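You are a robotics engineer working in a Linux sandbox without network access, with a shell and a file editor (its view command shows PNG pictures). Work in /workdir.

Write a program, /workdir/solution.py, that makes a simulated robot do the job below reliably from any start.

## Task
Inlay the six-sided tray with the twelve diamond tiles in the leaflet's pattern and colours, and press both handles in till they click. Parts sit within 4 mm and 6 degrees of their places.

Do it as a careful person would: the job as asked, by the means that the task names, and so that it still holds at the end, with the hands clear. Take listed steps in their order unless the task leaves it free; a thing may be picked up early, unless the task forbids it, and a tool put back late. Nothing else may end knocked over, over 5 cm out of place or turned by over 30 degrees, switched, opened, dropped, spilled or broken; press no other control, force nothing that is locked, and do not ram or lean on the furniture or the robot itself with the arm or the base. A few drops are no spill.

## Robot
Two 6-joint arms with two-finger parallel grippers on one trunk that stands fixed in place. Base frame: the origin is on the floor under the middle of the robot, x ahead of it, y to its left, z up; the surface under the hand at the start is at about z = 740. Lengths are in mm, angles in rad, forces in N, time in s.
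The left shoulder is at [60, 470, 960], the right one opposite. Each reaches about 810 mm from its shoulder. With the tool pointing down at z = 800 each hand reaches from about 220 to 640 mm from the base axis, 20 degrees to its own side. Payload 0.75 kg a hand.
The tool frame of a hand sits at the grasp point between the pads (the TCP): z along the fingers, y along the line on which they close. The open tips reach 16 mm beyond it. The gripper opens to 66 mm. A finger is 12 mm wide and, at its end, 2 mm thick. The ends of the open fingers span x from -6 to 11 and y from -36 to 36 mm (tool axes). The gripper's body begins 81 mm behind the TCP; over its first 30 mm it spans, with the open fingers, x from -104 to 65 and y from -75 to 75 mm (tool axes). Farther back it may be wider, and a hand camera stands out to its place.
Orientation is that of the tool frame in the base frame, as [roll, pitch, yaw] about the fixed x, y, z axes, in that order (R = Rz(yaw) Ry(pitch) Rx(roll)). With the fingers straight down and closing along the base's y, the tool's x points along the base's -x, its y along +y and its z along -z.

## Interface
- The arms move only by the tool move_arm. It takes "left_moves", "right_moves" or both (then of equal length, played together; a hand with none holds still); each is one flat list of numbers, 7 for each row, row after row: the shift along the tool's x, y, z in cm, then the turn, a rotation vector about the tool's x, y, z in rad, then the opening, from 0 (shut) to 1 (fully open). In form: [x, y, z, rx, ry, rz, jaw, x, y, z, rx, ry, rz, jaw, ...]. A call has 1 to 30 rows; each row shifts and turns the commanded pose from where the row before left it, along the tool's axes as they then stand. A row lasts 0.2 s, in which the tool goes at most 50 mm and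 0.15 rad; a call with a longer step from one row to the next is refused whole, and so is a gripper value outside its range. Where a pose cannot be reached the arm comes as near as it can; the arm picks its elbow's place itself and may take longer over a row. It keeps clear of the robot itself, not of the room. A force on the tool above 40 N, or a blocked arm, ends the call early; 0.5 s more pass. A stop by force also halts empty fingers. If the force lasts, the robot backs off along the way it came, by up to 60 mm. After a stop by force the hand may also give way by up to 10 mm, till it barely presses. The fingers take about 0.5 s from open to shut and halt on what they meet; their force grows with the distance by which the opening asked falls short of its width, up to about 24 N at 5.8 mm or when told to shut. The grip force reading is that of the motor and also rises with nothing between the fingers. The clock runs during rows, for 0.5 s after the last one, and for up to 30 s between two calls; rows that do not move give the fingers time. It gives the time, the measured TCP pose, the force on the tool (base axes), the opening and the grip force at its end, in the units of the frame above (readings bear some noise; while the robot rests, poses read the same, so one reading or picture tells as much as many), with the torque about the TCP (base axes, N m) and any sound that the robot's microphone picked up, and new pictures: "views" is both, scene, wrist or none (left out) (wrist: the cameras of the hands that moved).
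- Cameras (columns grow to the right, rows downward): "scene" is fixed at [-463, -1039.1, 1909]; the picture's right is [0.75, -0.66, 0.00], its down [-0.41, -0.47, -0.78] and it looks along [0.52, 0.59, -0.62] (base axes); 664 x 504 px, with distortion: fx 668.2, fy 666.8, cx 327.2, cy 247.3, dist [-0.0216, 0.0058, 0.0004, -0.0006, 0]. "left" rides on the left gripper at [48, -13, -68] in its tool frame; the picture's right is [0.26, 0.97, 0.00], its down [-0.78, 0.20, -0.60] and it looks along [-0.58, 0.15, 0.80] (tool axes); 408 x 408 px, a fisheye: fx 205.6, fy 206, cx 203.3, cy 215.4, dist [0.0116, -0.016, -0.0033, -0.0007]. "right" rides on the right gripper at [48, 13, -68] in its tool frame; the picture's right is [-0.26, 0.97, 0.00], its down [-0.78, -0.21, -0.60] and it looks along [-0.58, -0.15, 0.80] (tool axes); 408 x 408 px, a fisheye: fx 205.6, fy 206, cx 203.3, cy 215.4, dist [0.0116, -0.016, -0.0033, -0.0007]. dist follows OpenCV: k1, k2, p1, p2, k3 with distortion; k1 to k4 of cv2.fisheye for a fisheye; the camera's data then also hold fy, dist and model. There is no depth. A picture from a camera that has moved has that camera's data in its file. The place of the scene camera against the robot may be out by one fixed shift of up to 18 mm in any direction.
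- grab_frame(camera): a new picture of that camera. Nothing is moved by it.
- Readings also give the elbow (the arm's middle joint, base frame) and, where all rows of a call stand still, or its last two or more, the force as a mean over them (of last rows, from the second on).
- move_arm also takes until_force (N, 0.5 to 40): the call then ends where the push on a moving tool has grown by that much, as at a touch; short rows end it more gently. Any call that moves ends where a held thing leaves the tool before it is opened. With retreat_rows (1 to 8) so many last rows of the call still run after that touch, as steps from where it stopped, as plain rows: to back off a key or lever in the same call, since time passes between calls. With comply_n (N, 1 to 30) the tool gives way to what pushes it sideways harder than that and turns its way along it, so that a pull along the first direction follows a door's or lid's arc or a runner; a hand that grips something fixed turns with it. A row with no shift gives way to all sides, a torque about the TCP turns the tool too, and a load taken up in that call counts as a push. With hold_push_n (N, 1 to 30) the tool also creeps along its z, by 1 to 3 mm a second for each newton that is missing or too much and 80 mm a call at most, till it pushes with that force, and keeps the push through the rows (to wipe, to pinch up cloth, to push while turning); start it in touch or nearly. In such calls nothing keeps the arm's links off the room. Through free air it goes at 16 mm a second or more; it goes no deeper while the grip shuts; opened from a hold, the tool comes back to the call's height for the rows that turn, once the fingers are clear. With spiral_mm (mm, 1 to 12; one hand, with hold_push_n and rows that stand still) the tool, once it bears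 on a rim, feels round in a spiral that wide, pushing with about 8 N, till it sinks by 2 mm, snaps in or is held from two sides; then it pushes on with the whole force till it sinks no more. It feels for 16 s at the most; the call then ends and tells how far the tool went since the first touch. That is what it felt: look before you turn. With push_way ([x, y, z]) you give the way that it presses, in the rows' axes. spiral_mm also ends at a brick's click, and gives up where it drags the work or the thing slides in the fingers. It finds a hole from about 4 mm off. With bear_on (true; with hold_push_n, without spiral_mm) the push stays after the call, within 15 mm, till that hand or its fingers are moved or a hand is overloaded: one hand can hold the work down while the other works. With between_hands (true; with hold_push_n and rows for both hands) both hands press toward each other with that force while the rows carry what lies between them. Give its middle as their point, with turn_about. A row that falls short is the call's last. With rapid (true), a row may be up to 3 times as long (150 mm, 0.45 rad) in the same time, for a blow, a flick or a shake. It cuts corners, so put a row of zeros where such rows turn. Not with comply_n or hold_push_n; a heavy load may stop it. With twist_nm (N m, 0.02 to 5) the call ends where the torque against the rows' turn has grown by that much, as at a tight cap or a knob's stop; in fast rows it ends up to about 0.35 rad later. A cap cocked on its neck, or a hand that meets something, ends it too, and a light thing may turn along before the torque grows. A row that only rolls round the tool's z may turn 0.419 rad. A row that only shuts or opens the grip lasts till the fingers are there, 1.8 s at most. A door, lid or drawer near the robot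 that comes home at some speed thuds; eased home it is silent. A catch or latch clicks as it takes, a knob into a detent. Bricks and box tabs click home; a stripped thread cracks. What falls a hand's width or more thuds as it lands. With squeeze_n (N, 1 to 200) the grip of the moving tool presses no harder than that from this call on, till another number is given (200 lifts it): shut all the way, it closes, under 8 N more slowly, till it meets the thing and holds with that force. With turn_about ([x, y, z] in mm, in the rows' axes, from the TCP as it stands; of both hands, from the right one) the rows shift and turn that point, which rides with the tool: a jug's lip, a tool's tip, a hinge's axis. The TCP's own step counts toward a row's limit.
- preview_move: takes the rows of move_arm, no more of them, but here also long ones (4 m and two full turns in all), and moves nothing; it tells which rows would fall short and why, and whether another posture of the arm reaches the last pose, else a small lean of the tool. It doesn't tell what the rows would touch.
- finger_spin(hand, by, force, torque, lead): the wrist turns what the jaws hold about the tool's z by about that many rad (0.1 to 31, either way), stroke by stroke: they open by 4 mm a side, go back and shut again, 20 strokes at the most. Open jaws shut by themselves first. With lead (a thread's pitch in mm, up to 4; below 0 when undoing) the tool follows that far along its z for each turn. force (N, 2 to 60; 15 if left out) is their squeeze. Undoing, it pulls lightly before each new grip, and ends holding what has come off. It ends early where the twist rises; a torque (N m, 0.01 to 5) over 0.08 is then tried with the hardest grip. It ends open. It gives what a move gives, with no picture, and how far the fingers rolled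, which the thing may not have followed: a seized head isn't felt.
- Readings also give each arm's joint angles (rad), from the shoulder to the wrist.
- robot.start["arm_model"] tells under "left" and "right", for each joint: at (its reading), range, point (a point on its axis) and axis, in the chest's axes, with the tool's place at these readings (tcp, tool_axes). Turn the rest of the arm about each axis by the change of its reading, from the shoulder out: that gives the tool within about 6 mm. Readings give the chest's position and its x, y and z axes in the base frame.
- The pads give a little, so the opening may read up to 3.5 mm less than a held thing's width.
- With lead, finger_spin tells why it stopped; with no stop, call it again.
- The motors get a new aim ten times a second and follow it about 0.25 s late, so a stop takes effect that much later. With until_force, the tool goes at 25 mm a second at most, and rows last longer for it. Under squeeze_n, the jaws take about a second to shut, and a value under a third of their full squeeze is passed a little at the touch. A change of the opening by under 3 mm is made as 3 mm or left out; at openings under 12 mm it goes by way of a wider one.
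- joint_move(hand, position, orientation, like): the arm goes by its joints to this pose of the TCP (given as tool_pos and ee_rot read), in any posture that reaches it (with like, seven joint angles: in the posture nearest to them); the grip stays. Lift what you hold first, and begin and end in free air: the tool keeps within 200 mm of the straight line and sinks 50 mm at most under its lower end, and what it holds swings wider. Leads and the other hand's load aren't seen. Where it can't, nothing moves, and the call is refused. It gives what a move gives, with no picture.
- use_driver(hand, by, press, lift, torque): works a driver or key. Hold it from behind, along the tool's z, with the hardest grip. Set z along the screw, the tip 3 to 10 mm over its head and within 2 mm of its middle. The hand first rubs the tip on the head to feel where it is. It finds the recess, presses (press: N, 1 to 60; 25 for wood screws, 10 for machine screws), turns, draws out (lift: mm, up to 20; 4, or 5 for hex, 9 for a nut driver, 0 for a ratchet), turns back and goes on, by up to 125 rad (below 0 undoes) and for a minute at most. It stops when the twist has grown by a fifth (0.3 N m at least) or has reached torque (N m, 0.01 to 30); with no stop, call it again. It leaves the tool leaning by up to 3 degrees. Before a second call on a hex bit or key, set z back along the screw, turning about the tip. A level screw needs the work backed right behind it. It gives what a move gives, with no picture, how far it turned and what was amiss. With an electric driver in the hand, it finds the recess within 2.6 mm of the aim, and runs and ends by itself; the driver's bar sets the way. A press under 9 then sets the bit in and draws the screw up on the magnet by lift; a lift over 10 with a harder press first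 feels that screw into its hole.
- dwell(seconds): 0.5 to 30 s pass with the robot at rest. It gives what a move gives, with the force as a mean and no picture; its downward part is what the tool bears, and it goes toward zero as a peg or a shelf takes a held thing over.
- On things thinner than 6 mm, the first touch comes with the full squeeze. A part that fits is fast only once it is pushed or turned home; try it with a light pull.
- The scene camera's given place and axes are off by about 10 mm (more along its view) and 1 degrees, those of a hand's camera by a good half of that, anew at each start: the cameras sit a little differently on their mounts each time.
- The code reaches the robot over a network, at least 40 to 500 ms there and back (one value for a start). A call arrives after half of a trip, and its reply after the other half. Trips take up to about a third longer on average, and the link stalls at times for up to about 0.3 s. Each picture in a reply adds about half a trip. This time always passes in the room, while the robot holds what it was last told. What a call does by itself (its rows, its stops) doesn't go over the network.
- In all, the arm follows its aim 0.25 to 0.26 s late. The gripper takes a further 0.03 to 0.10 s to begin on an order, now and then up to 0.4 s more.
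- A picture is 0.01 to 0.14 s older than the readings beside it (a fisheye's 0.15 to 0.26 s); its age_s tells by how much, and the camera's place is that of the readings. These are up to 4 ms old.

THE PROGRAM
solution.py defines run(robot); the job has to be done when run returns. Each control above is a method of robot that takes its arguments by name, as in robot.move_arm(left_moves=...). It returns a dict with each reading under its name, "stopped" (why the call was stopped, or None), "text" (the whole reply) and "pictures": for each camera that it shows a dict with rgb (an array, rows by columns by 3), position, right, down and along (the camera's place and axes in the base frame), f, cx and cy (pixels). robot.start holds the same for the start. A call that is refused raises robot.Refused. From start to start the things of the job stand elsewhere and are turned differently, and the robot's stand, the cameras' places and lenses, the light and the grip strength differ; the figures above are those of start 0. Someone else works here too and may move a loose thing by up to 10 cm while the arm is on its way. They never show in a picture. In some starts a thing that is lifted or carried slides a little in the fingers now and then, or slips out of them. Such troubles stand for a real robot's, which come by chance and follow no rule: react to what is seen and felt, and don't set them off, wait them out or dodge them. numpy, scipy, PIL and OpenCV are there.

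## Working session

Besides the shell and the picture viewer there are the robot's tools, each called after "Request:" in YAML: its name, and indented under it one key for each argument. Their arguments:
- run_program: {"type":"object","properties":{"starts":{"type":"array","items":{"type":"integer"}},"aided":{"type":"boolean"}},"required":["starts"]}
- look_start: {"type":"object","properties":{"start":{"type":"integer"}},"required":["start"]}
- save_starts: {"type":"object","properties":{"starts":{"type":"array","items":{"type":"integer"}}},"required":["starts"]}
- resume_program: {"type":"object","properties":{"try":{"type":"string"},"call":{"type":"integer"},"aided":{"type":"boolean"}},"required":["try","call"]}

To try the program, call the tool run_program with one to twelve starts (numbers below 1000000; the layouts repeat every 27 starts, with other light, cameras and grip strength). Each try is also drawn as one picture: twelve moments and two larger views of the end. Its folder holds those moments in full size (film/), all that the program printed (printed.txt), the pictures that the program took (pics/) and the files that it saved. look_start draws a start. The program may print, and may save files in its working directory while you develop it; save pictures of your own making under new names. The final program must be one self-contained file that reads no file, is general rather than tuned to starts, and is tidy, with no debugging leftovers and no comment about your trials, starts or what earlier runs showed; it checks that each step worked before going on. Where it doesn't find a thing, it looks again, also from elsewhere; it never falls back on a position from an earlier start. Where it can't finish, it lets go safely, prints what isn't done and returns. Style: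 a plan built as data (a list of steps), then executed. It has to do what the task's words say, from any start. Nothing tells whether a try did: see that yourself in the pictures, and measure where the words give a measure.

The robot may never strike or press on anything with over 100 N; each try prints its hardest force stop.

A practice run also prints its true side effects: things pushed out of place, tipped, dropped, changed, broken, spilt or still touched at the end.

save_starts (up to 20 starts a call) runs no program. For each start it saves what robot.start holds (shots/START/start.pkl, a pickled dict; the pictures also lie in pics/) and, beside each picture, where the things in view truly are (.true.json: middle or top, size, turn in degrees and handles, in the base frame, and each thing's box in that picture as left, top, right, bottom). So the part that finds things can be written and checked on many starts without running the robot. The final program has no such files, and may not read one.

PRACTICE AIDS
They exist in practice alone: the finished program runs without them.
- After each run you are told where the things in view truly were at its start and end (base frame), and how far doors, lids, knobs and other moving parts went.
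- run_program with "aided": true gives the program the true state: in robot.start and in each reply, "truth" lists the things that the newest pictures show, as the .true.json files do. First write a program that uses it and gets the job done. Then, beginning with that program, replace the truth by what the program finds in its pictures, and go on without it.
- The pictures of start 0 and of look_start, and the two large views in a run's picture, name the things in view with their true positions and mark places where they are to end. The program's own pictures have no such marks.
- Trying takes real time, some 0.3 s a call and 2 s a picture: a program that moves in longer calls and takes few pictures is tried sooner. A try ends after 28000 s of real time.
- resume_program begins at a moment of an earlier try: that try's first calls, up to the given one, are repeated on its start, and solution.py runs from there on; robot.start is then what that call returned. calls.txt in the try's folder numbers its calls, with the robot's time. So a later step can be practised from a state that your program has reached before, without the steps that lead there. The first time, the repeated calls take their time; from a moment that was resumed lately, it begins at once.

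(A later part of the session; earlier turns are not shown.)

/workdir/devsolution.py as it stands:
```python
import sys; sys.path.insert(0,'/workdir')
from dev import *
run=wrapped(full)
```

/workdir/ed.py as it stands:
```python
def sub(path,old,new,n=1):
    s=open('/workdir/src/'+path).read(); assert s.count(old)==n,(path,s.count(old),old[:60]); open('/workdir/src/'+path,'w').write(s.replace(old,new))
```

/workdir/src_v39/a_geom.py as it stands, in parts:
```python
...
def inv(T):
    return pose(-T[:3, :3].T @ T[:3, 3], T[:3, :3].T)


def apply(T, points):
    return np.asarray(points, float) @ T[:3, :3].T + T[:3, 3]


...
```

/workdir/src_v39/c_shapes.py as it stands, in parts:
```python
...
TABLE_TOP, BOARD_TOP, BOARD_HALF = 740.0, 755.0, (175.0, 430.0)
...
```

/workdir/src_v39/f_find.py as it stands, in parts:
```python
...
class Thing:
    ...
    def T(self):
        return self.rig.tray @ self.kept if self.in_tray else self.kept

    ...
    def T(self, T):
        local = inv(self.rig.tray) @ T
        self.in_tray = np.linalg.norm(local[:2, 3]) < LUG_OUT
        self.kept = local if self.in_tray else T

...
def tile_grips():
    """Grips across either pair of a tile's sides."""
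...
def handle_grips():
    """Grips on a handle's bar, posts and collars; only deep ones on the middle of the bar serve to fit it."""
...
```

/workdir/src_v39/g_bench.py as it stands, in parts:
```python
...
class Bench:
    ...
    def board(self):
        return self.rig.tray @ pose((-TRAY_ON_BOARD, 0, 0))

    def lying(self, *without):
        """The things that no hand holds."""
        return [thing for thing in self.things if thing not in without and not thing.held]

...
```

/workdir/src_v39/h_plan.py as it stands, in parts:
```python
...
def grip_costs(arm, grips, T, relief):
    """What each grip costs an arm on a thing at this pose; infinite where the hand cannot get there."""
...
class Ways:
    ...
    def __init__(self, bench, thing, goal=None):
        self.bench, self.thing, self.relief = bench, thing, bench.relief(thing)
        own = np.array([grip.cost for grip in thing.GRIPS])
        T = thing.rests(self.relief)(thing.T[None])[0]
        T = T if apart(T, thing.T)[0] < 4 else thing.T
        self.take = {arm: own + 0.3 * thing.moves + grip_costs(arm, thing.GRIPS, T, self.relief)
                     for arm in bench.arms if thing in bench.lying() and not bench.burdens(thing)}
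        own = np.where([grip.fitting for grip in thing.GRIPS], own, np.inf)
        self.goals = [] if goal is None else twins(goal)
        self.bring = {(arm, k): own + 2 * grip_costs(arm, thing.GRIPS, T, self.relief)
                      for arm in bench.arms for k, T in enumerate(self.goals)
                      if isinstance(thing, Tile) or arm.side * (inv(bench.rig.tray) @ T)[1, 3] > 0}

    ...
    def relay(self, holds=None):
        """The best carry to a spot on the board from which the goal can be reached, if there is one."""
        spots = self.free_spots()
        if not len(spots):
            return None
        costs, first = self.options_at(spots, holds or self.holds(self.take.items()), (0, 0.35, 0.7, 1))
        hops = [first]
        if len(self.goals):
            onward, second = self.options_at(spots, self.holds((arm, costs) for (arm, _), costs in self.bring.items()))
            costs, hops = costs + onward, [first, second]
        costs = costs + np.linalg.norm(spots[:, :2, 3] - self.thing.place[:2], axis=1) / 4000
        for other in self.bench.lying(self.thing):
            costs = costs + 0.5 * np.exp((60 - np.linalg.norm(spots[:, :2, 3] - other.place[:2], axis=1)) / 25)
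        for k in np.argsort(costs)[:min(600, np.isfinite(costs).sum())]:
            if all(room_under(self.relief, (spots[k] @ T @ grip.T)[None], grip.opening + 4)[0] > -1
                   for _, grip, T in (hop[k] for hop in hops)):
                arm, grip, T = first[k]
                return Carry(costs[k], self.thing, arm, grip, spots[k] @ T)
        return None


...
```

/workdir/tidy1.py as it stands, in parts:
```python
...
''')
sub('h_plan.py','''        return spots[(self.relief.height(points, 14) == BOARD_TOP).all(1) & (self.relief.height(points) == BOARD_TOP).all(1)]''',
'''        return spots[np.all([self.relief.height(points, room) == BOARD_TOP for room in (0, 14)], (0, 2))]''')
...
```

```bash
cd /workdir && grep -n "BOARD_HALF\b" src/c_shapes.py | head -2; grep -n "def fetch" -A50 src/i_job.py | cut -d- -f2- ; for d in runs/039_* runs/038_*; do echo -n "${d:5} L$(( ${d##*start} % 27 )): "; grep -E '> put_down' $d/log.txt | sed -E 's/.*put_down +//' | cut -c1-60 | sed -E 's/\.[0-9]//g; s/ y-?[0-9]+ t[0-9]+//g' | tr '\n' ' '; echo; done | cut -c1-230
```

```text
4:TABLE_TOP, BOARD_TOP, BOARD_HALF = 740.0, 755.0, (175.0, 430.0)
277:    on_board = [at_height(rectangle(-BOARD_HALF[0], BOARD_HALF[0], -BOARD_HALF[1], BOARD_HALF[1]), 0)]
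119:    def fetch(self, stuff, goal):
        """Gets a loose thing into a hand that can bring it to the goal, by way of the board if need be."""
        for _ in range(12):
            loose = [thing for thing in self.things if thing.home is None]
            things = [thing for thing in loose if thing.stuff == stuff]
            in_the_way = [thing for thing in loose if thing.in_tray or apart(thing.T, goal)[0] < 45]
            if self.clear_away([thing for thing in in_the_way if thing not in things]):
                continue
            ways = [Ways(self, thing, goal) for thing in [thing for thing in things if thing in in_the_way] or things]
            carry = cheapest(way.direct() for way in ways)
            relay = None if carry else cheapest(way.relay() for way in ways)
            crowd = [other for other in loose
                     if any(0 < np.linalg.norm(other.place - way.thing.place) < 110 for way in ways)]
            if carry and self.pick(carry):
                return carry
            if relay:
                self.shift(relay, goal)
            elif not (carry or self.clear_away(crowd) or any(self.drag(way.thing) for way in ways)):
                raise Trouble(f"no {stuff} part can be brought to its place")
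        raise Trouble(f"no {stuff} part could be taken up")

    def empty_hands(self):
        for arm in self.arms:
            if arm.load and arm.reading("width") < 3:
                arm.load = None
            if not arm.load and arm.jaw == 0:
                arm.set_jaw(arm.reading("width") + 9)
            if arm.tool()[2, 3] < 840:
                self.back_off(arm) if arm.synced else arm.sync(arm.within_reach(backed(arm.tool(), 45)))
            if arm.load:
                self.put_down(arm, margin=4.0)

    def stand_clear(self):
        self.empty_hands()
        for arm in self.arms:
            arm.open()
            self.park(arm)

    # ---- the board

    def line_up(self, choices, opening):
        """Lets both hands down, each to the easiest of its choice of poses in the tray's frame."""
        goals = {}
        for arm in self.arms:
            goals[arm] = inv(self.rig.tray) @ easiest([arm], self.rig.tray @ np.array(choices(arm.side)))[1]
            lug = apply(self.rig.tray, [0, 130 * arm.side, RIM_TOP])
            self.look_at(arm, lug, 170, heading=0.0, aside=-0.6 * arm.side)
        for arm, local in goals.items():
            arm.open(opening)
            arm.go(raised(self.rig.tray @ local, 45), 25)
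            self.look(arm)
039_start139 L4: R None R None L None L L (483,-93,809) 
039_start144 L9: R (490,126,783) R (448,101,783) R (491,-47,809) 
039_start145 L10: L (496,99,809) L 
039_start146 L11: R (493,129,783) R (452,104,783) L (492,205,809) L L 
039_start147 L12: R (496,129,783) R (454,104,783) R (495,205,809) L (499,-44,809) 
039_start148 L13: R (496,121,783) R (453,97,783) R (496,197,809) L (495,-52,809) 
039_start149 L14: L (451,-47,783) L (493,101,809) R (494,-147,809) 
039_start150 L15: R (536,54,783) R (452,102,783) L (492,203,809) L R (496,-46,809) 
039_start151 L16: R (495,119,783) R (452,95,783) R (495,195,809) L (494,-53,809) R 
039_start152 L17: L (537,-51,783) L (493,-125,783) L (451,-100,783) L (494,48,809) R (493,-201,809) R 
039_start153 L18: R R (493,99,809) L (492,-149,809) 
039_start165 L3: R (479,129,783) R (438,104,783) R 
038_start121 L13: R (495,120,783) R (453,95,783) 
038_start122 L14: L (451,-47,783) L (492,102,809) R (495,-146,809) R 
038_start123 L15: R (536,55,783) R (451,102,783) L (492,203,809) L R (494,-46,809) 
038_start124 L16: R (495,119,783) R (453,95,783) R (496,195,809) L (495,-54,809) 
038_start125 L17: L (537,-52,783) L (495,-125,783) L (452,-100,783) L (494,48,809) R (493,-201,809) 
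038_start126 L18: R (492,98,809) L (491,-151,809) 
038_start132 L24: L None 
038_start133 L25: L None R None L (523,-51,783) L (480,-124,783) L (438,-99,783) L R 
038_start135 L0: R None R R R 
038_start138 L3: R (483,128,783) R (441,103,783) R (485,-45,809) 
038_start139 L4: 
038_start143 L8: R None R (481,120,783) R (480,22,783) R (439,95,783) 
```

```bash
cd /workdir && sed -n 1,118p src/i_job.py; for d in runs/039_*; do echo -n "${d:5} L$(( ${d##*start} % 27 )): "; grep -E '> pick' $d/log.txt | sed -E 's/.*pick +<[0-9.]+ //; s/ w[0-9]+.*->/>/' | sed -E 's/\.[0-9]//g; s/ y-?[0-9]+ t[0-9]+//g' | grep -E 'brass' | tr '\n' ' ' | sed 's/brass//g; s/)> / ; /g'; echo; done | cut -c1-300
```

```text
# ---------------------------------------------------------------- the work

NEAR_ENOUGH, BEST_PLACE = 512.0, 475.0          # for the tray's middle, if the hands are to reach all of it
SEATED, SEATING_FORCE = 0.9, 2.5                # how far outward of its slot's middle a tile bears on its neighbours
DRAGGING_FORCE, HAULING_FORCE = 4.0, np.array([16.0, 4.0, 5.0])
LEAST_SLACK = 0.7                               # on each side of a tile that is to go into its slot


class Job(Bench):
    """The skills of the job. Each step first sees whether it is needed, so it can be done over."""

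    first_place = None

    # ---- taking up and putting down

    def pick(self, carry):
        """Takes up a thing; tells False if it lay otherwise than the carry was planned for."""
        thing, arm, grip, planned = carry.thing, carry.arm, carry.grip, carry.thing.T

        def in_reach():
            return arm.reaches([backed(thing.T @ grip.T, height) for height in (0, 22)]).all()
        arm.open()
        self.travel(arm, backed(planned @ grip.T, 65))
        if not self.refind(thing, self.look(arm)):
            arm.shun()
            self.find_again(thing)
            return False
        if np.greater(apart(thing.T, planned), (8, 7)).any() or not in_reach():
            return False
        arm.open(grip.opening)
        arm.go(backed(thing.T @ grip.T, 22), 20)
        seen = thing.T
        if not self.refind(thing, self.look(arm)) or np.greater(apart(thing.T, seen), (6, 7)).any():
            thing.T = seen
            return self.give_up(arm)
        if not in_reach():
            return self.give_up(arm)
        arm.go(backed(thing.T @ grip.T, 8), 10)
        T, relief = thing.T @ grip.T, self.relief(thing)
        miss = arm.go(raised(T, max(0, 0.5 - relief.clearance(T[None], hand_parts(grip.opening))[0])), 6, free=False)
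        if miss[2] < -4.5:
            return self.give_up(arm)
        if isinstance(thing, Handle) and relief.clearance(T[None], hand_parts(grip.opening))[0] < 2:
            arm.set_jaw(grip.width + 4)
            arm.go(raised(T, -2.5), 3, free=False)
        width = arm.set_jaw(0)
        if not grip.width - 5 < width < grip.width + 3:
            arm.set_jaw(max(grip.opening, width + 6))
            return self.give_up(arm)
        arm.load, arm.grip, thing.home = thing, inv(thing.T) @ arm.tool(), None
        arm.go(arm.within_reach(raised(arm.tool(), 45)), 12, via=[raised(arm.tool(), 12)])
        return True

    def give_up(self, arm):
        arm.shun()
        self.back_off(arm)
        return False

    def back_off(self, arm, distance=45):
        arm.go(arm.within_reach(backed(arm.tool(), distance)), 15)

    def let_go(self, arm):
        arm.load.T = arm.tool() @ inv(arm.grip)
        arm.load = None
        arm.set_jaw(arm.reading("width") + 9)

    def put_down(self, arm, goal=None, margin=0.0):
        """Lays the held thing on the bare board, if possible so that it can go on to the goal from there."""
        thing, width = arm.load, arm.reading("width")
        holds = [(0.0, arm, Grip(arm.grip, width, width + 9, 0.0))]
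        carry = Ways(self, thing, goal).relay(holds) or Ways(self, thing).relay(holds)
        if carry is None:
            raise Trouble(f"there is no room to put the {thing} down")
        T = raised(carry.goal @ arm.grip, margin)
        self.travel(arm, raised(T, 35))
        arm.go(raised(T, 8), 12)
        arm.go(T, 6, free=False)
        self.let_go(arm)
        self.back_off(arm)
        if abs(carry.goal[2, 2] - thing.LYING[2, 2]) > 0.05:
            self.find_again(thing)

    def shift(self, carry, goal=None):
        """Moves a thing to a better spot on the board; tells whether it could be taken up."""
        if not self.pick(carry):
            return False
        self.look(carry.arm)
        self.put_down(carry.arm, goal)
        return True

    def clear_away(self, things):
        """Moves one of the things to a free spot; tells whether any can be moved."""
        carry = cheapest(Ways(self, thing).relay() for thing in things)
        if carry and self.shift(carry):
            carry.thing.moves += 1
        return carry is not None

    def drag(self, thing):
        """Draws a thing nearer that cannot be taken where it lies; tells whether there is a way to."""
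        plan = best_drag(self, thing)
        if plan is None:
            return False
        (arm, T, shift), planned = plan, thing.place
        arm.open()
        self.travel(arm, backed(T, 60))
        self.refind(thing, self.look(arm))
        T = shifted(T, (thing.place - planned) * [1, 1, 0])
        arm.set_jaw(0)
        for height in (25, 10):
            arm.go(raised(T, height), 10)
        for goal in (T, shifted(T, shift)):
            arm.go(goal, 4, free=False, push=-DRAGGING_FORCE * UP)
        arm.go(raised(shifted(T, shift), 50), 10, free=False)
        self.find_again(thing)
        return True

039_start139 L4: (704,-440,750) R>(443,-72,766 ; (567,404,769) L>(378,308,764 ; (331,-70,760) L>(480,155,809 ; (375,409,760) L>(482,155,809 ; (338,248,760) L>(322,150,761 ; (322,149,763) R>(483,-93,809 ; 
039_start144 L9: (616,310,762) L>(490,201,809 ; (641,-309,763) R>(491,-302,761 ; (491,-302,762) R>(491,-47,809 ; 
039_start145 L10: (672,358,755) L>(517,354,761 ; (519,353,762) L>(496,99,809 ; (396,234,759) L>(496,99,809 ; (609,-355,798) R>(494,-150,809 ; 
039_start146 L11: (660,380,746) L>(489,420,761 ; (490,419,763) L>(492,205,809 ; (409,339,761) L>(492,205,809 ; (467,339,762) L>(492,205,809 ; (652,-276,762) R>(496,-44,809 ; 
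039_start147 L12: (640,-202,797) R>(339,-81,770 ; (339,-81,761) L>(495,205,809 ; (667,404,746) L>(360,-141,761 ; (360,-141,763) R>(499,-44,809 ; 
039_start148 L13: (695,-268,748) R>(335,-86,761 ; (334,-85,763) L>(496,197,809 ; (645,372,763) L>(335,-106,761 ; (334,-106,763) R>(495,-52,809 ; 
039_start149 L14: (657,387,748) L>(491,357,761 ; (392,354,762) L>(493,101,809 ; (670,-314,747) R>(455,-343,761 ; (475,-361,762) R>(494,-147,809 ; 
039_start150 L15: (660,377,747) L>(528,419,761 ; (509,397,762) L>(492,203,809 ; (429,337,762) L>(491,203,809 ; (663,-196,758) R>(442,-303,761 ; (422,-302,762) R>(496,-46,809 ; 
039_start151 L16: (433,-356,762) R>(334,-88,764 ; (334,-88,761) L>(495,195,809 ; (662,367,747) L>(334,-68,761 ; (334,-68,762) R>(494,-53,809 ; (412,-189,762) R>(493,-53,809 ; 
039_start152 L17: (673,206,749) L>(435,283,761 ; (437,303,763) L>(494,48,809 ; (670,-370,745) R>(492,-436,761 ; (473,-416,762) R>(493,-201,809 ; (454,-336,761) R>(493,-201,809 ; 
039_start153 L18: (642,-417,761) R>(332,-144,761 ; (333,-143,763) L>(493,99,809 ; (667,306,746) L>(333,135,761 ; (337,138,760) R>(492,-149,809 ; (337,138,761) R>(492,-149,809 ; 
039_start165 L3: (592,411,797) L>(478,205,809 ; (679,-223,748) R>(483,-44,809 ; (474,-28,808) R>(483,-44,809 ; (400,-182,760) R>(481,-43,809 ; 
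```

```bash
cd /workdir && cat > fix4.py <<'E'
from ed import sub
sub('h_plan.py','''        self.take = {arm: own + 0.3 * thing.moves + grip_costs(arm, thing.GRIPS, T, self.relief)
''','''        across = goal is not None and apply(inv(bench.rig.tray), np.array([T[:3, 3], goal[:3, 3]]))[:, 1].prod() < 0
        extra = 0.3 * thing.moves + thing.CROSSING_COST * across
        self.take = {arm: own + extra + grip_costs(arm, thing.GRIPS, T, self.relief)
''')
sub('h_plan.py','''        for other in self.bench.lying(self.thing):
            costs = costs + 0.5''','''        from_brink = spots[:, 0, 3] - self.bench.board[0, 3] + BOARD_HALF[0]        # the table ends just beyond it
        costs = costs + 1.5 * np.exp(-from_brink / 40)
        for other in self.bench.lying(self.thing):
            costs = costs + 0.5''')
E
python fix4.py; grep -n -E "COLOUR_WEIGHT|SURE_SHARE" src/*.py | cut -c1-170
```

```text
src/f_find.py:165:    LEAST_MET, LEAST_SHARE, SURE_SHARE, COLOUR_WEIGHT = 34, 0.76, 0.85, 40
src/f_find.py:261:    LEAST_MET, LEAST_SHARE, SURE_SHARE, COLOUR_WEIGHT = 50, 0.52, 0.75, 100
src/g_bench.py:175:            return credible(fit), fit.merit + thing.COLOUR_WEIGHT * thing.match([view], fit.T[None])[0] - min(slip, 12)
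src/g_bench.py:181:            if thing.trusts(fit) and fit.share > thing.SURE_SHARE:
```

```bash
cd /workdir && sed -n 160,170p src/f_find.py && sed -n 255,268p src/f_find.py
```

```text
class Tile(Thing):
    POINTS, RADII = at_height(np.vstack([ring_of(TILE_CORNERS, 14), grid_in(TILE_CORNERS, 8)]), -TILE_THICK), 0.0
    INSIDE = at_height(np.vstack([ring_of(TILE_CORNERS * 0.85, 6), ring_of(TILE_CORNERS * 0.45, 2)]), 0)
    OUTSIDE = at_height(ring_of(TILE_CORNERS * 1.22, 8), 0)
    LYING, SEEDS = raised(np.eye(4), TILE_THICK), (12, 0.3, 55)
    LEAST_MET, LEAST_SHARE, SURE_SHARE, COLOUR_WEIGHT = 34, 0.76, 0.85, 40
    SLIP = (6, 1, 5, 3, 14, 3)              # how it may shift and turn in the fingers, in tool axes
    GRIPS = tile_grips()

    def __str__(self):
        return f"{self.stuff} tile"
    POINTS, RADII, INSIDE = BALLS[:, :3], BALLS[:, 3], BALLS[:24, :3]
    SPINES = [(np.c_[np.linspace(-49, 49, 13), np.zeros((13, 2))], 0, BAR_RADIUS, 0.22),
              (np.array([(x, 0, -z) for x in (-HOLE_X, HOLE_X) for z in (11, 17, 23)]), 2, POST_RADIUS, 0.16),
              (np.array([(x, 0, -28.5) for x in (-HOLE_X, HOLE_X)]), 2, COLLAR_RADIUS, 0.07)]
    BEYOND = np.array([(s * (BAR_HALF + d), 0, 0) for s in (1, -1) for d in (3.5, 5)])
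    LYING, SEEDS = pose((0, 0, 6.2), rot_x(91.5 * DEG)), (18, 0.05, 90)
    LEAST_MET, LEAST_SHARE, SURE_SHARE, COLOUR_WEIGHT = 50, 0.52, 0.75, 100
    SLIP = (6, 1, 5, 22, 12, 3)
    GRIPS = handle_grips()

    def __str__(self):
        return "handle"

    def parts(self):
```

```bash
cd /workdir && cat > fix5.py <<'E'
from ed import sub
sub('f_find.py','''    GRIPS = tile_grips()
''','''    GRIPS, CROSSING_COST = tile_grips(), 0
''')
sub('f_find.py','''    GRIPS = handle_grips()
''','''    GRIPS, CROSSING_COST = handle_grips(), 4        # one taken across makes the other change hands as well
''')
E
python fix5.py && ./build.sh && awk 'length>120' core.py | wc -l && cp devsolution.py solution.py && python -c "import core"
```

```text
0
```

Request:
run_program:
  starts: [202,174,175,178,180,166,162,163,164,167,168,169]
  aided: true

```text
start 202: the program ran to its end; ended at 1231 s after 596 calls; force stops 0; side effects: none; picture: runs/041_start202/film.png
truly, at the start (base frame, mm): cream diamond tile middle [350.0, 307.0, 761.0], turned -86.0 degrees; cream diamond tile middle [558.0, -193.0, 761.0], turned -105.0 degrees; cream diamond tile middle [448.0, 427.0, 761.0], turned -88.0 degrees; cream diamond tile middle [448.0, -277.0, 761.0], turned -93.0 degrees; green diamond tile middle [438.0, -157.0, 761.0], turned -95.0 degrees; green diamond tile middle [541.0, 336.0, 761.0], turned -85.0 degrees; green diamond tile middle [543.0, -357.0, 761.0], turned 97.0 degrees; green diamond tile middle [328.0, 483.0, 761.0], turned -114.0 degrees; blue diamond tile middle [560.0, 489.0, 761.0], turned 89.0 degrees; blue diamond tile middle [350.0, -157.0, 761.0], turned -93.0 degrees; blue diamond tile middle [438.0, 307.0, 761.0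], turned -86.0 degrees; blue diamond tile middle [360.0, -277.0, 761.0], turned -95.0 degrees; brass handle middle [659.0, 374.0, 757.0], turned 0.0 degrees; brass handle middle [713.0, -263.0, 747.0], turned 7.0 degrees; six-sided tray middle [495.0, 75.0, 765.0], turned -90.0 degrees; inlay carrying board middle [475.0, 75.0, 753.0], turned -90.0 degrees
truly, at the end (base frame, mm): cream diamond tile middle [580.0, 76.0, 769.0], turned 90.0 degrees; cream diamond tile middle [497.0, 27.0, 769.0], turned -90.0 degrees; cream diamond tile middle [411.0, 76.0, 769.0], turned 90.0 degrees; cream diamond tile middle [496.0, 125.0, 769.0], turned -90.0 degrees; green diamond tile middle [538.0, 3.0, 769.0], turned -150.0 degrees; green diamond tile middle [453.0, 149.0, 769.0], turned -150.0 degrees; green diamond tile middle [454.0, 52.0, 769.0], turned -151.0 degrees; green diamond tile middle [538.0, 100.0, 769.0], turned 30.0 degrees; blue diamond tile middle [453.0, 3.0, 769.0], turned -30.0 degrees; blue diamond tile middle [538.0, 52.0, 769.0], turned -31.0 degrees; blue diamond tile middle [537.0, 149.0, 769.0], turned -30.0 degrees; blue diamond tile middle [453.0, 101.0, 769.0], turned -30.0 degrees; brass handle middle [495.0, 200.0, 789.0], turned 90.0 degrees; brass handle middle [496.0, -49.0, 789.0], turned 90.0 degrees
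press the left handle in: the handle has turned too far in the fingers
DONE []

start 174: the program ran to its end; ended at 1405 s after 588 calls; force stops 0; side effects: none; picture: runs/041_start174/film.png
truly, at the start (base frame, mm): cream diamond tile middle [326.0, 369.0, 761.0], turned -71.0 degrees; cream diamond tile middle [526.0, -157.0, 761.0], turned -95.0 degrees; cream diamond tile middle [455.0, 469.0, 761.0], turned -100.0 degrees; cream diamond tile middle [452.0, -342.0, 761.0], turned 88.0 degrees; green diamond tile middle [438.0, -157.0, 761.0], turned -95.0 degrees; green diamond tile middle [526.0, 307.0, 761.0], turned -88.0 degrees; green diamond tile middle [536.0, -277.0, 761.0], turned -93.0 degrees; green diamond tile middle [343.0, 495.0, 761.0], turned -155.0 degrees; blue diamond tile middle [549.0, 423.0, 761.0], turned 116.0 degrees; blue diamond tile middle [309.0, -149.0, 761.0], turned 59.0 degrees; blue diamond tile middle [438.0, 307.0, 761.0], turned -86.0 degrees; blue diamond tile middle [363.0, -340.0, 761.0], turned -76.0 degrees; brass handle middle [656.0, 398.0, 756.0], turned 0.0 degrees; brass handle middle [637.0, -209.0, 778.0], turned 3.0 degrees; six-sided tray middle [495.0, 75.0, 765.0], turned -90.0 degrees; inlay carrying board middle [475.0, 75.0, 753.0], turned -90.0 degrees
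truly, at the end (base frame, mm): cream diamond tile middle [579.0, 76.0, 769.0], turned 91.0 degrees; cream diamond tile middle [496.0, 26.0, 769.0], turned -89.0 degrees; cream diamond tile middle [409.0, 75.0, 769.0], turned 90.0 degrees; cream diamond tile middle [495.0, 124.0, 769.0], turned -90.0 degrees; green diamond tile middle [537.0, 2.0, 769.0], turned -149.0 degrees; green diamond tile middle [451.0, 148.0, 769.0], turned -150.0 degrees; green diamond tile middle [454.0, 50.0, 769.0], turned 31.0 degrees; green diamond tile middle [537.0, 101.0, 769.0], turned 31.0 degrees; blue diamond tile middle [453.0, 1.0, 769.0], turned 151.0 degrees; blue diamond tile middle [537.0, 51.0, 769.0], turned 150.0 degrees; blue diamond tile middle [536.0, 149.0, 769.0], turned -30.0 degrees; blue diamond tile middle [454.0, 100.0, 769.0], turned 150.0 degrees; brass handle middle [493.0, 200.0, 789.0], turned 91.0 degrees; brass handle middle [495.0, -49.0, 789.0], turned 91.0 degrees
DONE []

start 175: the program ran to its end; ended at 3623 s after 1394 calls; force stops 0; side effects: none; picture: runs/041_start175/film.png
truly, at the start (base frame, mm): cream diamond tile middle [350.0, 307.0, 761.0], turned -86.0 degrees; cream diamond tile middle [558.0, -193.0, 761.0], turned -105.0 degrees; cream diamond tile middle [448.0, 427.0, 761.0], turned -88.0 degrees; cream diamond tile middle [448.0, -277.0, 761.0], turned -93.0 degrees; green diamond tile middle [438.0, -157.0, 761.0], turned -95.0 degrees; green diamond tile middle [541.0, 336.0, 761.0], turned -85.0 degrees; green diamond tile middle [543.0, -357.0, 761.0], turned 97.0 degrees; green diamond tile middle [328.0, 483.0, 761.0], turned -114.0 degrees; blue diamond tile middle [560.0, 489.0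, 761.0], turned 89.0 degrees; blue diamond tile middle [350.0, -157.0, 761.0], turned -93.0 degrees; blue diamond tile middle [438.0, 307.0, 761.0], turned -86.0 degrees; blue diamond tile middle [360.0, -277.0, 761.0], turned -95.0 degrees; brass handle middle [659.0, 374.0, 757.0], turned 0.0 degrees; brass handle middle [713.0, -263.0, 747.0], turned 7.0 degrees; six-sided tray middle [495.0, 75.0, 765.0], turned -90.0 degrees; inlay carrying board middle [475.0, 75.0, 753.0], turned -90.0 degrees
truly, at the end (base frame, mm): cream diamond tile middle [579.0, 75.0, 769.0], turned 90.0 degrees; cream diamond tile middle [495.0, 26.0, 769.0], turned 91.0 degrees; cream diamond tile middle [410.0, 75.0, 769.0], turned -90.0 degrees; cream diamond tile middle [495.0, 124.0, 769.0], turned -90.0 degrees; green diamond tile middle [537.0, 2.0, 769.0], turned -149.0 degrees; green diamond tile middle [452.0, 148.0, 769.0], turned 30.0 degrees; green diamond tile middle [452.0, 49.0, 769.0], turned -150.0 degrees; green diamond tile middle [537.0, 99.0, 769.0], turned 30.0 degrees; blue diamond tile middle [452.0, 1.0, 769.0], turned -30.0 degrees; blue diamond tile middle [538.0, 51.0, 769.0], turned -30.0 degrees; blue diamond tile middle [537.0, 148.0, 769.0], turned -30.0 degrees; blue diamond tile middle [452.0, 100.0, 769.0], turned 150.0 degrees; brass handle middle [494.0, 199.0, 789.0], turned 90.0 degrees; brass handle middle [495.0, -50.0, 789.0], turned 90.0 degrees
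lay the tile at -150 degrees: a green tile has gone from its place
find the loose things again: not found: green tile
lay the tile at -150 degrees: the tile does not lie flat in its slot
lay the tile at -150 degrees: the tile does not lie flat in its slot
lay the tile at -150 degrees: the tile does not lie flat in its slot
lay the tile at -150 degrees: the tile does not lie flat in its slot
lay the tile at -150 degrees: the tile does not lie flat in its slot
lay the tile at -150 degrees: the tile does not go into its slot
lay the tile at -150 degrees: the tile does not lie flat in its slot
lay the tile at -150 degrees: the tile does not lie flat in its slot
UNDONE ['lay the tile at -150 degrees']

start 178: the program ran to its end; ended at 1295 s after 629 calls; force stops 0; side effects: none; picture: runs/041_start178/film.png
truly, at the start (base frame, mm): cream diamond tile middle [350.0, 307.0, 761.0], turned -86.0 degrees; cream diamond tile middle [561.0, -110.0, 761.0], turned -173.0 degrees; cream diamond tile middle [448.0, 427.0, 761.0], turned -88.0 degrees; cream diamond tile middle [448.0, -277.0, 761.0], turned -93.0 degrees; green diamond tile middle [438.0, -157.0, 761.0], turned -95.0 degrees; green diamond tile middle [312.0, 185.0, 761.0], turned 79.0 degrees; green diamond tile middle [536.0, -277.0, 761.0], turned -93.0 degrees; green diamond tile middle [309.0, 431.0, 761.0], turned 56.0 degrees; blue diamond tile middle [646.0, 494.0, 761.0], turned -138.0 degrees; blue diamond tile middle [350.0, -157.0, 761.0], turned -93.0 degrees; blue diamond tile middle [447.0, 305.0, 761.0], turned 169.0 degrees; blue diamond tile middle [360.0, -277.0, 761.0], turned -95.0 degrees; brass handle middle [677.0, 372.0, 747.0], turned 179.0 degrees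; brass handle middle [436.0, -367.0, 753.0], turned -91.0 degrees; six-sided tray middle [495.0, 75.0, 765.0], turned -90.0 degrees; inlay carrying board middle [475.0, 75.0, 753.0], turned -90.0 degrees
truly, at the end (base frame, mm): cream diamond tile middle [579.0, 75.0, 769.0], turned 90.0 degrees; cream diamond tile middle [495.0, 26.0, 769.0], turned -90.0 degrees; cream diamond tile middle [410.0, 75.0, 769.0], turned 90.0 degrees; cream diamond tile middle [495.0, 124.0, 769.0], turned 90.0 degrees; green diamond tile middle [537.0, 1.0, 769.0], turned -150.0 degrees; green diamond tile middle [452.0, 148.0, 769.0], turned -150.0 degrees; green diamond tile middle [454.0, 51.0, 769.0], turned 31.0 degrees; green diamond tile middle [537.0, 99.0, 769.0], turned -150.0 degrees; blue diamond tile middle [452.0, 2.0, 769.0], turned 150.0 degrees; blue diamond tile middle [537.0, 51.0, 769.0], turned -30.0 degrees; blue diamond tile middle [537.0, 148.0, 769.0], turned -30.0 degrees; blue diamond tile middle [453.0, 100.0, 769.0], turned 150.0 degrees; brass handle middle [495.0, 199.0, 789.0], turned 90.0 degrees; brass handle middle [494.0, -49.0, 789.0], turned -90.0 degrees
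press the left handle in: the handle has turned too far in the fingers
DONE []

start 180: the program ran to its end; ended at 1357 s after 655 calls; force stops 0; side effects: none; picture: runs/041_start180/film.png
truly, at the start (base frame, mm): cream diamond tile middle [333.0, 200.0, 761.0], turned 85.0 degrees; cream diamond tile middle [564.0, -235.0, 761.0], turned -34.0 degrees; cream diamond tile middle [448.0, 327.0, 761.0], turned -88.0 degrees; cream diamond tile middle [448.0, -377.0, 761.0], turned -93.0 degrees; green diamond tile middle [438.0, -257.0, 761.0], turned -95.0 degrees; green diamond tile middle [536.0, 161.0, 761.0], turned 175.0 degrees; green diamond tile middle [536.0, -377.0, 761.0], turned -93.0 degrees; green diamond tile middle [315.0, 392.0, 761.0], turned 87.0 degrees; blue diamond tile middle [536.0, 327.0, 761.0], turned -88.0 degrees; blue diamond tile middle [350.0, -257.0, 761.0], turned -93.0 degrees; blue diamond tile middle [438.0, 207.0, 761.0], turned -86.0 degrees; blue diamond tile middle [360.0, -377.0, 761.0], turned -95.0 degrees; brass handle middle [657.0, 305.0, 756.0], turned 1.0 degrees; brass handle middle [634.0, -404.0, 761.0], turned 69.0 degrees; six-sided tray middle [495.0, -25.0, 765.0], turned -90.0 degrees; inlay carrying board middle [475.0, -25.0, 753.0], turned -90.0 degrees
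truly, at the end (base frame, mm): cream diamond tile middle [495.0, -75.0, 769.0], turned -89.0 degrees; cream diamond tile middle [579.0, -26.0, 769.0], turned 90.0 degrees; cream diamond tile middle [496.0, 23.0, 769.0], turned 90.0 degrees; cream diamond tile middle [410.0, -25.0, 769.0], turned 90.0 degrees; green diamond tile middle [537.0, -99.0, 769.0], turned 30.0 degrees; green diamond tile middle [452.0, 48.0, 769.0], turned -150.0 degrees; green diamond tile middle [538.0, -2.0, 769.0], turned 30.0 degrees; green diamond tile middle [453.0, -50.0, 769.0], turned 31.0 degrees; blue diamond tile middle [452.0, 0.0, 769.0], turned 150.0 degrees; blue diamond tile middle [453.0, -99.0, 769.0], turned -30.0 degrees; blue diamond tile middle [537.0, 48.0, 769.0], turned -30.0 degrees; blue diamond tile middle [538.0, -50.0, 769.0], turned 150.0 degrees; brass handle middle [495.0, 99.0, 789.0], turned 90.0 degrees; brass handle middle [494.0, -150.0, 789.0], turned -90.0 degrees
press the left handle in: the handle has turned too far in the fingers
press the right handle in: the handle has turned too far in the fingers
DONE []

start 166: the program ran to its end; ended at 1512 s after 680 calls; force stops 0; side effects: none; picture: runs/041_start166/film.png
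truly, at the start (base frame, mm): cream diamond tile middle [450.0, 257.0, 761.0], turned -86.0 degrees; cream diamond tile middle [632.0, -190.0, 761.0], turned 88.0 degrees; cream diamond tile middle [548.0, 377.0, 761.0], turned -88.0 degrees; cream diamond tile middle [548.0, -327.0, 761.0], turned -93.0 degrees; green diamond tile middle [538.0, -207.0, 761.0], turned -95.0 degrees; green diamond tile middle [626.0, 257.0, 761.0], turned -88.0 degrees; green diamond tile middle [636.0, -327.0, 761.0], turned -93.0 degrees; green diamond tile middle [453.0, 416.0, 761.0], turned -98.0 degrees; blue diamond tile middle [636.0, 377.0, 761.0], turned -88.0 degrees; blue diamond tile middle [450.0, -207.0, 761.0], turned -93.0 degrees; blue diamond tile middle [540.0, 245.0, 761.0], turned 85.0 degrees; blue diamond tile middle [448.0, -417.0, 756.0], turned -19.0 degrees; brass handle middle [676.0, 395.0, 770.0], turned 48.0 degrees; brass handle middle [695.0, -459.0, 747.0], turned -87.0 degrees; inlay carrying board middle [575.0, 25.0, 753.0], turned -90.0 degrees; six-sided tray middle [595.0, 25.0, 765.0], turned -90.0 degrees
truly, at the end (base frame, mm): cream diamond tile middle [681.0, 20.0, 769.0], turned -90.0 degrees; cream diamond tile middle [598.0, -27.0, 769.0], turned 90.0 degrees; cream diamond tile middle [515.0, 21.0, 769.0], turned 90.0 degrees; cream diamond tile middle [598.0, 69.0, 769.0], turned 90.0 degrees; green diamond tile middle [638.0, -53.0, 769.0], turned -150.0 degrees; green diamond tile middle [557.0, 93.0, 769.0], turned -150.0 degrees; green diamond tile middle [556.0, -3.0, 769.0], turned 30.0 degrees; green diamond tile middle [640.0, 45.0, 769.0], turned 30.0 degrees; blue diamond tile middle [557.0, 45.0, 769.0], turned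 150.0 degrees; blue diamond tile middle [556.0, -51.0, 769.0], turned -30.0 degrees; blue diamond tile middle [639.0, 94.0, 769.0], turned 150.0 degrees; blue diamond tile middle [639.0, -3.0, 769.0], turned 150.0 degrees; brass handle middle [600.0, 145.0, 789.0], turned 90.0 degrees; brass handle middle [599.0, -104.0, 789.0], turned 90.0 degrees
DONE []

start 162: the program ran to its end; ended at 1393 s after 662 calls; force stops 0; side effects: none; picture: runs/041_start162/film.png
truly, at the start (base frame, mm): cream diamond tile middle [373.0, 282.0, 761.0], turned -39.0 degrees; cream diamond tile middle [622.0, -187.0, 761.0], turned 108.0 degrees; cream diamond tile middle [498.0, 377.0, 761.0], turned -88.0 degrees; cream diamond tile middle [498.0, -327.0, 761.0], turned -93.0 degrees; green diamond tile middle [488.0, -207.0, 761.0], turned -95.0 degrees; green diamond tile middle [576.0, 257.0, 761.0], turned -88.0 degrees; green diamond tile middle [601.0, -372.0, 761.0], turned 160.0 degrees; green diamond tile middle [378.0, 438.0, 761.0], turned -128.0 degrees; blue diamond tile middle [586.0, 377.0, 761.0], turned -88.0 degrees; blue diamond tile middle [394.0, -186.0, 761.0], turned 77.0 degrees; blue diamond tile middle [488.0, 257.0, 761.0], turned -86.0 degrees; blue diamond tile middle [381.0, -381.0, 761.0], turned 27.0 degrees; brass handle middle [698.0, 417.0, 762.0], turned -156.0 degrees; brass handle middle [714.0, -334.0, 753.0], turned 0.0 degrees; six-sided tray middle [545.0, 25.0, 765.0], turned -90.0 degrees; inlay carrying board middle [525.0, 25.0, 753.0], turned -90.0 degrees
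truly, at the end (base frame, mm): cream diamond tile middle [632.0, 20.0, 769.0], turned 89.0 degrees; cream diamond tile middle [551.0, 70.0, 769.0], turned 88.0 degrees; cream diamond tile middle [466.0, 25.0, 769.0], turned 88.0 degrees; cream diamond tile middle [548.0, -26.0, 769.0], turned 88.0 degrees; green diamond tile middle [589.0, -52.0, 769.0], turned -152.0 degrees; green diamond tile middle [510.0, 96.0, 769.0], turned -152.0 degrees; green diamond tile middle [507.0, -1.0, 769.0], turned -152.0 degrees; green diamond tile middle [592.0, 45.0, 769.0], turned 29.0 degrees; blue diamond tile middle [592.0, 95.0, 769.0], turned 148.0 degrees; blue diamond tile middle [506.0, -49.0, 769.0], turned 148.0 degrees; blue diamond tile middle [590.0, -3.0, 769.0], turned 148.0 degrees; blue diamond tile middle [509.0, 47.0, 769.0], turned -32.0 degrees; brass handle middle [555.0, 147.0, 789.0], turned 88.0 degrees; brass handle middle [548.0, -102.0, 789.0], turned -91.0 degrees
press the right handle in: a move was stopped: stopped in row 18 (right hand): the held thing left the tool; the commanded pose is now the measured one
DONE []

start 163: the program ran to its end; ended at 1544 s after 700 calls; force stops 0; side effects: none; picture: runs/041_start163/film.png
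truly, at the start (base frame, mm): cream diamond tile middle [411.0, 244.0, 761.0], turned 55.0 degrees; cream diamond tile middle [626.0, -207.0, 761.0], turned -95.0 degrees; cream diamond tile middle [548.0, 377.0, 761.0], turned -88.0 degrees; cream diamond tile middle [548.0, -327.0, 761.0], turned -93.0 degrees; green diamond tile middle [538.0, -207.0, 761.0], turned -95.0 degrees; green diamond tile middle [626.0, 257.0, 761.0], turned -88.0 degrees; green diamond tile middle [636.0, -327.0, 761.0], turned -93.0 degrees; green diamond tile middle [460.0, 377.0, 761.0], turned -86.0 degrees; blue diamond tile middle [636.0, 377.0, 761.0], turned -88.0 degrees; blue diamond tile middle [418.0, -55.0, 761.0], turned 86.0 degrees; blue diamond tile middle [538.0, 257.0, 761.0], turned -86.0 degrees; blue diamond tile middle [441.0, -339.0, 761.0], turned -10.0 degrees; brass handle middle [741.0, 281.0, 762.0], turned 125.0 degrees; brass handle middle [708.0, -196.0, 762.0], turned -155.0 degrees; inlay carrying board middle [575.0, 25.0, 753.0], turned -90.0 degrees; six-sided tray middle [595.0, 25.0, 765.0], turned -90.0 degrees
truly, at the end (base frame, mm): cream diamond tile middle [681.0, 29.0, 769.0], turned -90.0 degrees; cream diamond tile middle [598.0, -19.0, 769.0], turned -90.0 degrees; cream diamond tile middle [515.0, 29.0, 769.0], turned 90.0 degrees; cream diamond tile middle [598.0, 77.0, 769.0], turned 90.0 degrees; green diamond tile middle [640.0, -43.0, 769.0], turned -150.0 degrees; green diamond tile middle [557.0, 101.0, 769.0], turned -150.0 degrees; green diamond tile middle [557.0, 5.0, 769.0], turned 30.0 degrees; green diamond tile middle [640.0, 53.0, 769.0], turned 30.0 degrees; blue diamond tile middle [640.0, 5.0, 769.0], turned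 150.0 degrees; blue diamond tile middle [557.0, -43.0, 769.0], turned -30.0 degrees; blue diamond tile middle [640.0, 101.0, 769.0], turned 150.0 degrees; blue diamond tile middle [557.0, 53.0, 769.0], turned -30.0 degrees; brass handle middle [600.0, 153.0, 789.0], turned 90.0 degrees; brass handle middle [600.0, -96.0, 789.0], turned -90.0 degrees
press the right handle in: the handle has turned too far in the fingers
DONE []

start 164: the program ran to its end; ended at 1308 s after 531 calls; force stops 0; side effects: none; picture: runs/041_start164/film.png
truly, at the start (base frame, mm): cream diamond tile middle [333.0, 234.0, 761.0], turned -159.0 degrees; cream diamond tile middle [526.0, -257.0, 761.0], turned -95.0 degrees; cream diamond tile middle [448.0, 327.0, 761.0], turned -88.0 degrees; cream diamond tile middle [448.0, -377.0, 761.0], turned -93.0 degrees; green diamond tile middle [438.0, -257.0, 761.0], turned -95.0 degrees; green diamond tile middle [595.0, 200.0, 761.0], turned 77.0 degrees; green diamond tile middle [539.0, -459.0, 760.0], turned -95.0 degrees; green diamond tile middle [334.0, 379.0, 761.0], turned -37.0 degrees; blue diamond tile middle [536.0, 327.0, 761.0], turned -88.0 degrees; blue diamond tile middle [328.0, -225.0, 761.0], turned -90.0 degrees; blue diamond tile middle [438.0, 207.0, 761.0], turned -86.0 degrees; blue diamond tile middle [342.0, -428.0, 761.0], turned 13.0 degrees; brass handle middle [687.0, 334.0, 747.0], turned 177.0 degrees; brass handle middle [604.0, -241.0, 762.0], turned -17.0 degrees; six-sided tray middle [495.0, -25.0, 765.0], turned -90.0 degrees; inlay carrying board middle [475.0, -25.0, 753.0], turned -90.0 degrees
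truly, at the end (base frame, mm): cream diamond tile middle [495.0, -75.0, 769.0], turned 89.0 degrees; cream diamond tile middle [579.0, -26.0, 769.0], turned -90.0 degrees; cream diamond tile middle [495.0, 24.0, 769.0], turned 90.0 degrees; cream diamond tile middle [409.0, -25.0, 769.0], turned 90.0 degrees; green diamond tile middle [536.0, -99.0, 769.0], turned 30.0 degrees; green diamond tile middle [452.0, -49.0, 769.0], turned 31.0 degrees; green diamond tile middle [536.0, -1.0, 769.0], turned 30.0 degrees; green diamond tile middle [452.0, 48.0, 769.0], turned -150.0 degrees; blue diamond tile middle [452.0, 0.0, 769.0], turned 150.0 degrees; blue diamond tile middle [452.0, -99.0, 769.0], turned -30.0 degrees; blue diamond tile middle [537.0, 48.0, 769.0], turned -30.0 degrees; blue diamond tile middle [536.0, -49.0, 769.0], turned 150.0 degrees; brass handle middle [494.0, 99.0, 789.0], turned 90.0 degrees; brass handle middle [494.0, -150.0, 789.0], turned -90.0 degrees
DONE []

start 167: the program ran to its end; ended at 1594 s after 720 calls; force stops 0; side effects: none; picture: runs/041_start167/film.png
truly, at the start (base frame, mm): cream diamond tile middle [378.0, 234.0, 761.0], turned 169.0 degrees; cream diamond tile middle [583.0, -227.0, 761.0], turned 80.0 degrees; cream diamond tile middle [498.0, 327.0, 761.0], turned -88.0 degrees; cream diamond tile middle [498.0, -377.0, 761.0], turned -93.0 degrees; green diamond tile middle [488.0, -257.0, 761.0], turned -95.0 degrees; green diamond tile middle [576.0, 207.0, 761.0], turned -88.0 degrees; green diamond tile middle [604.0, -435.0, 761.0], turned 153.0 degrees; green diamond tile middle [362.0, 378.0, 761.0], turned -109.0 degrees; blue diamond tile middle [586.0, 327.0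, 761.0], turned -88.0 degrees; blue diamond tile middle [400.0, -257.0, 761.0], turned -93.0 degrees; blue diamond tile middle [488.0, 207.0, 761.0], turned -86.0 degrees; blue diamond tile middle [394.0, -392.0, 761.0], turned -46.0 degrees; brass handle middle [731.0, 289.0, 747.0], turned -179.0 degrees; brass handle middle [692.0, -285.0, 762.0], turned -139.0 degrees; six-sided tray middle [545.0, -25.0, 765.0], turned -90.0 degrees; inlay carrying board middle [525.0, -25.0, 753.0], turned -90.0 degrees
truly, at the end (base frame, mm): cream diamond tile middle [548.0, -81.0, 769.0], turned -89.0 degrees; cream diamond tile middle [630.0, -32.0, 769.0], turned 91.0 degrees; cream diamond tile middle [547.0, 16.0, 769.0], turned 91.0 degrees; cream diamond tile middle [464.0, -34.0, 769.0], turned 91.0 degrees; green diamond tile middle [589.0, -106.0, 769.0], turned 31.0 degrees; green diamond tile middle [506.0, 39.0, 769.0], turned -149.0 degrees; green diamond tile middle [589.0, -8.0, 769.0], turned -149.0 degrees; green diamond tile middle [506.0, -58.0, 769.0], turned 31.0 degrees; blue diamond tile middle [506.0, -9.0, 769.0], turned 151.0 degrees; blue diamond tile middle [507.0, -106.0, 769.0], turned -29.0 degrees; blue diamond tile middle [588.0, 41.0, 769.0], turned 151.0 degrees; blue diamond tile middle [589.0, -56.0, 769.0], turned -30.0 degrees; brass handle middle [548.0, 91.0, 789.0], turned 90.0 degrees; brass handle middle [550.0, -158.0, 789.0], turned -89.0 degrees
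lay the tile at -30 degrees: a move was stopped: stopped in row 5 (right hand): the held thing left the tool; the commanded pose is now the measured one
DONE []

start 168: the program ran to its end; ended at 1465 s after 625 calls; force stops 0; side effects: none; picture: runs/041_start168/film.png
truly, at the start (base frame, mm): cream diamond tile middle [323.0, 179.0, 761.0], turned 96.0 degrees; cream diamond tile middle [415.0, -364.0, 761.0], turned 3.0 degrees; cream diamond tile middle [455.0, 353.0, 761.0], turned -104.0 degrees; cream diamond tile middle [456.0, -461.0, 760.0], turned -94.0 degrees; green diamond tile middle [438.0, -257.0, 761.0], turned -95.0 degrees; green diamond tile middle [526.0, 207.0, 761.0], turned -88.0 degrees; green diamond tile middle [578.0, -460.0, 759.0], turned 124.0 degrees; green diamond tile middle [327.0, 302.0, 761.0], turned 152.0 degrees; blue diamond tile middle [536.0, 327.0, 761.0], turned -88.0 degrees; blue diamond tile middle [328.0, -243.0, 761.0], turned -140.0 degrees; blue diamond tile middle [438.0, 207.0, 761.0], turned -86.0 degrees; blue diamond tile middle [348.0, -464.0, 758.0], turned -117.0 degrees; brass handle middle [711.0, 374.0, 747.0], turned -12.0 degrees; brass handle middle [619.0, -269.0, 762.0], turned -78.0 degrees; six-sided tray middle [495.0, -25.0, 765.0], turned -90.0 degrees; inlay carrying board middle [475.0, -25.0, 753.0], turned -90.0 degrees
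truly, at the end (base frame, mm): cream diamond tile middle [494.0, -73.0, 769.0], turned 90.0 degrees; cream diamond tile middle [579.0, -24.0, 769.0], turned -90.0 degrees; cream diamond tile middle [495.0, 24.0, 769.0], turned 90.0 degrees; cream diamond tile middle [410.0, -24.0, 769.0], turned 90.0 degrees; green diamond tile middle [537.0, -97.0, 769.0], turned 30.0 degrees; green diamond tile middle [452.0, 49.0, 769.0], turned 30.0 degrees; green diamond tile middle [537.0, 0.0, 769.0], turned -150.0 degrees; green diamond tile middle [451.0, -48.0, 769.0], turned -150.0 degrees; blue diamond tile middle [453.0, 1.0, 769.0], turned 150.0 degrees; blue diamond tile middle [452.0, -98.0, 769.0], turned -30.0 degrees; blue diamond tile middle [537.0, 49.0, 769.0], turned -30.0 degrees; blue diamond tile middle [537.0, -48.0, 769.0], turned 150.0 degrees; brass handle middle [494.0, 100.0, 789.0], turned -90.0 degrees; brass handle middle [494.0, -149.0, 789.0], turned -90.0 degrees
press the left handle in: the handle has turned too far in the fingers
DONE []

start 169: the program ran to its end; ended at 1132 s after 571 calls; force stops 0; side effects: none; picture: runs/041_start169/film.png
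truly, at the start (base frame, mm): cream diamond tile middle [300.0, 357.0, 761.0], turned -86.0 degrees; cream diamond tile middle [502.0, -91.0, 761.0], turned 16.0 degrees; cream diamond tile middle [398.0, 477.0, 761.0], turned -88.0 degrees; cream diamond tile middle [488.0, -310.0, 759.0], turned 161.0 degrees; green diamond tile middle [388.0, -107.0, 761.0], turned -95.0 degrees; green diamond tile middle [497.0, 335.0, 761.0], turned -54.0 degrees; green diamond tile middle [479.0, -201.0, 761.0], turned 90.0 degrees; green diamond tile middle [273.0, 485.0, 761.0], turned -106.0 degrees; blue diamond tile middle [530.0, 565.0, 757.0], turned 3.0 degrees; blue diamond tile middle [300.0, -107.0, 761.0], turned -93.0 degrees; blue diamond tile middle [388.0, 357.0, 761.0], turned -86.0 degrees; blue diamond tile middle [315.0, -309.0, 760.0], turned 162.0 degrees; brass handle middle [594.0, 388.0, 762.0], turned 151.0 degrees; brass handle middle [616.0, -241.0, 754.0], turned -7.0 degrees; six-sided tray middle [445.0, 125.0, 765.0], turned -90.0 degrees; inlay carrying board middle [425.0, 125.0, 753.0], turned -90.0 degrees
truly, at the end (base frame, mm): cream diamond tile middle [529.0, 126.0, 769.0], turned 90.0 degrees; cream diamond tile middle [446.0, 77.0, 769.0], turned 90.0 degrees; cream diamond tile middle [361.0, 126.0, 769.0], turned -90.0 degrees; cream diamond tile middle [446.0, 174.0, 769.0], turned -90.0 degrees; green diamond tile middle [488.0, 150.0, 769.0], turned -150.0 degrees; green diamond tile middle [488.0, 52.0, 769.0], turned 30.0 degrees; green diamond tile middle [403.0, 101.0, 769.0], turned 30.0 degrees; green diamond tile middle [403.0, 199.0, 769.0], turned -150.0 degrees; blue diamond tile middle [403.0, 52.0, 769.0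], turned -30.0 degrees; blue diamond tile middle [488.0, 101.0, 769.0], turned -30.0 degrees; blue diamond tile middle [487.0, 198.0, 769.0], turned 150.0 degrees; blue diamond tile middle [403.0, 151.0, 769.0], turned 150.0 degrees; brass handle middle [444.0, 250.0, 789.0], turned 90.0 degrees; brass handle middle [445.0, 1.0, 789.0], turned -90.0 degrees; six-sided tray middle [445.0, 125.0, 765.0], turned -90.0 degrees; inlay carrying board middle [425.0, 125.0, 753.0], turned -90.0 degrees
DONE []
```

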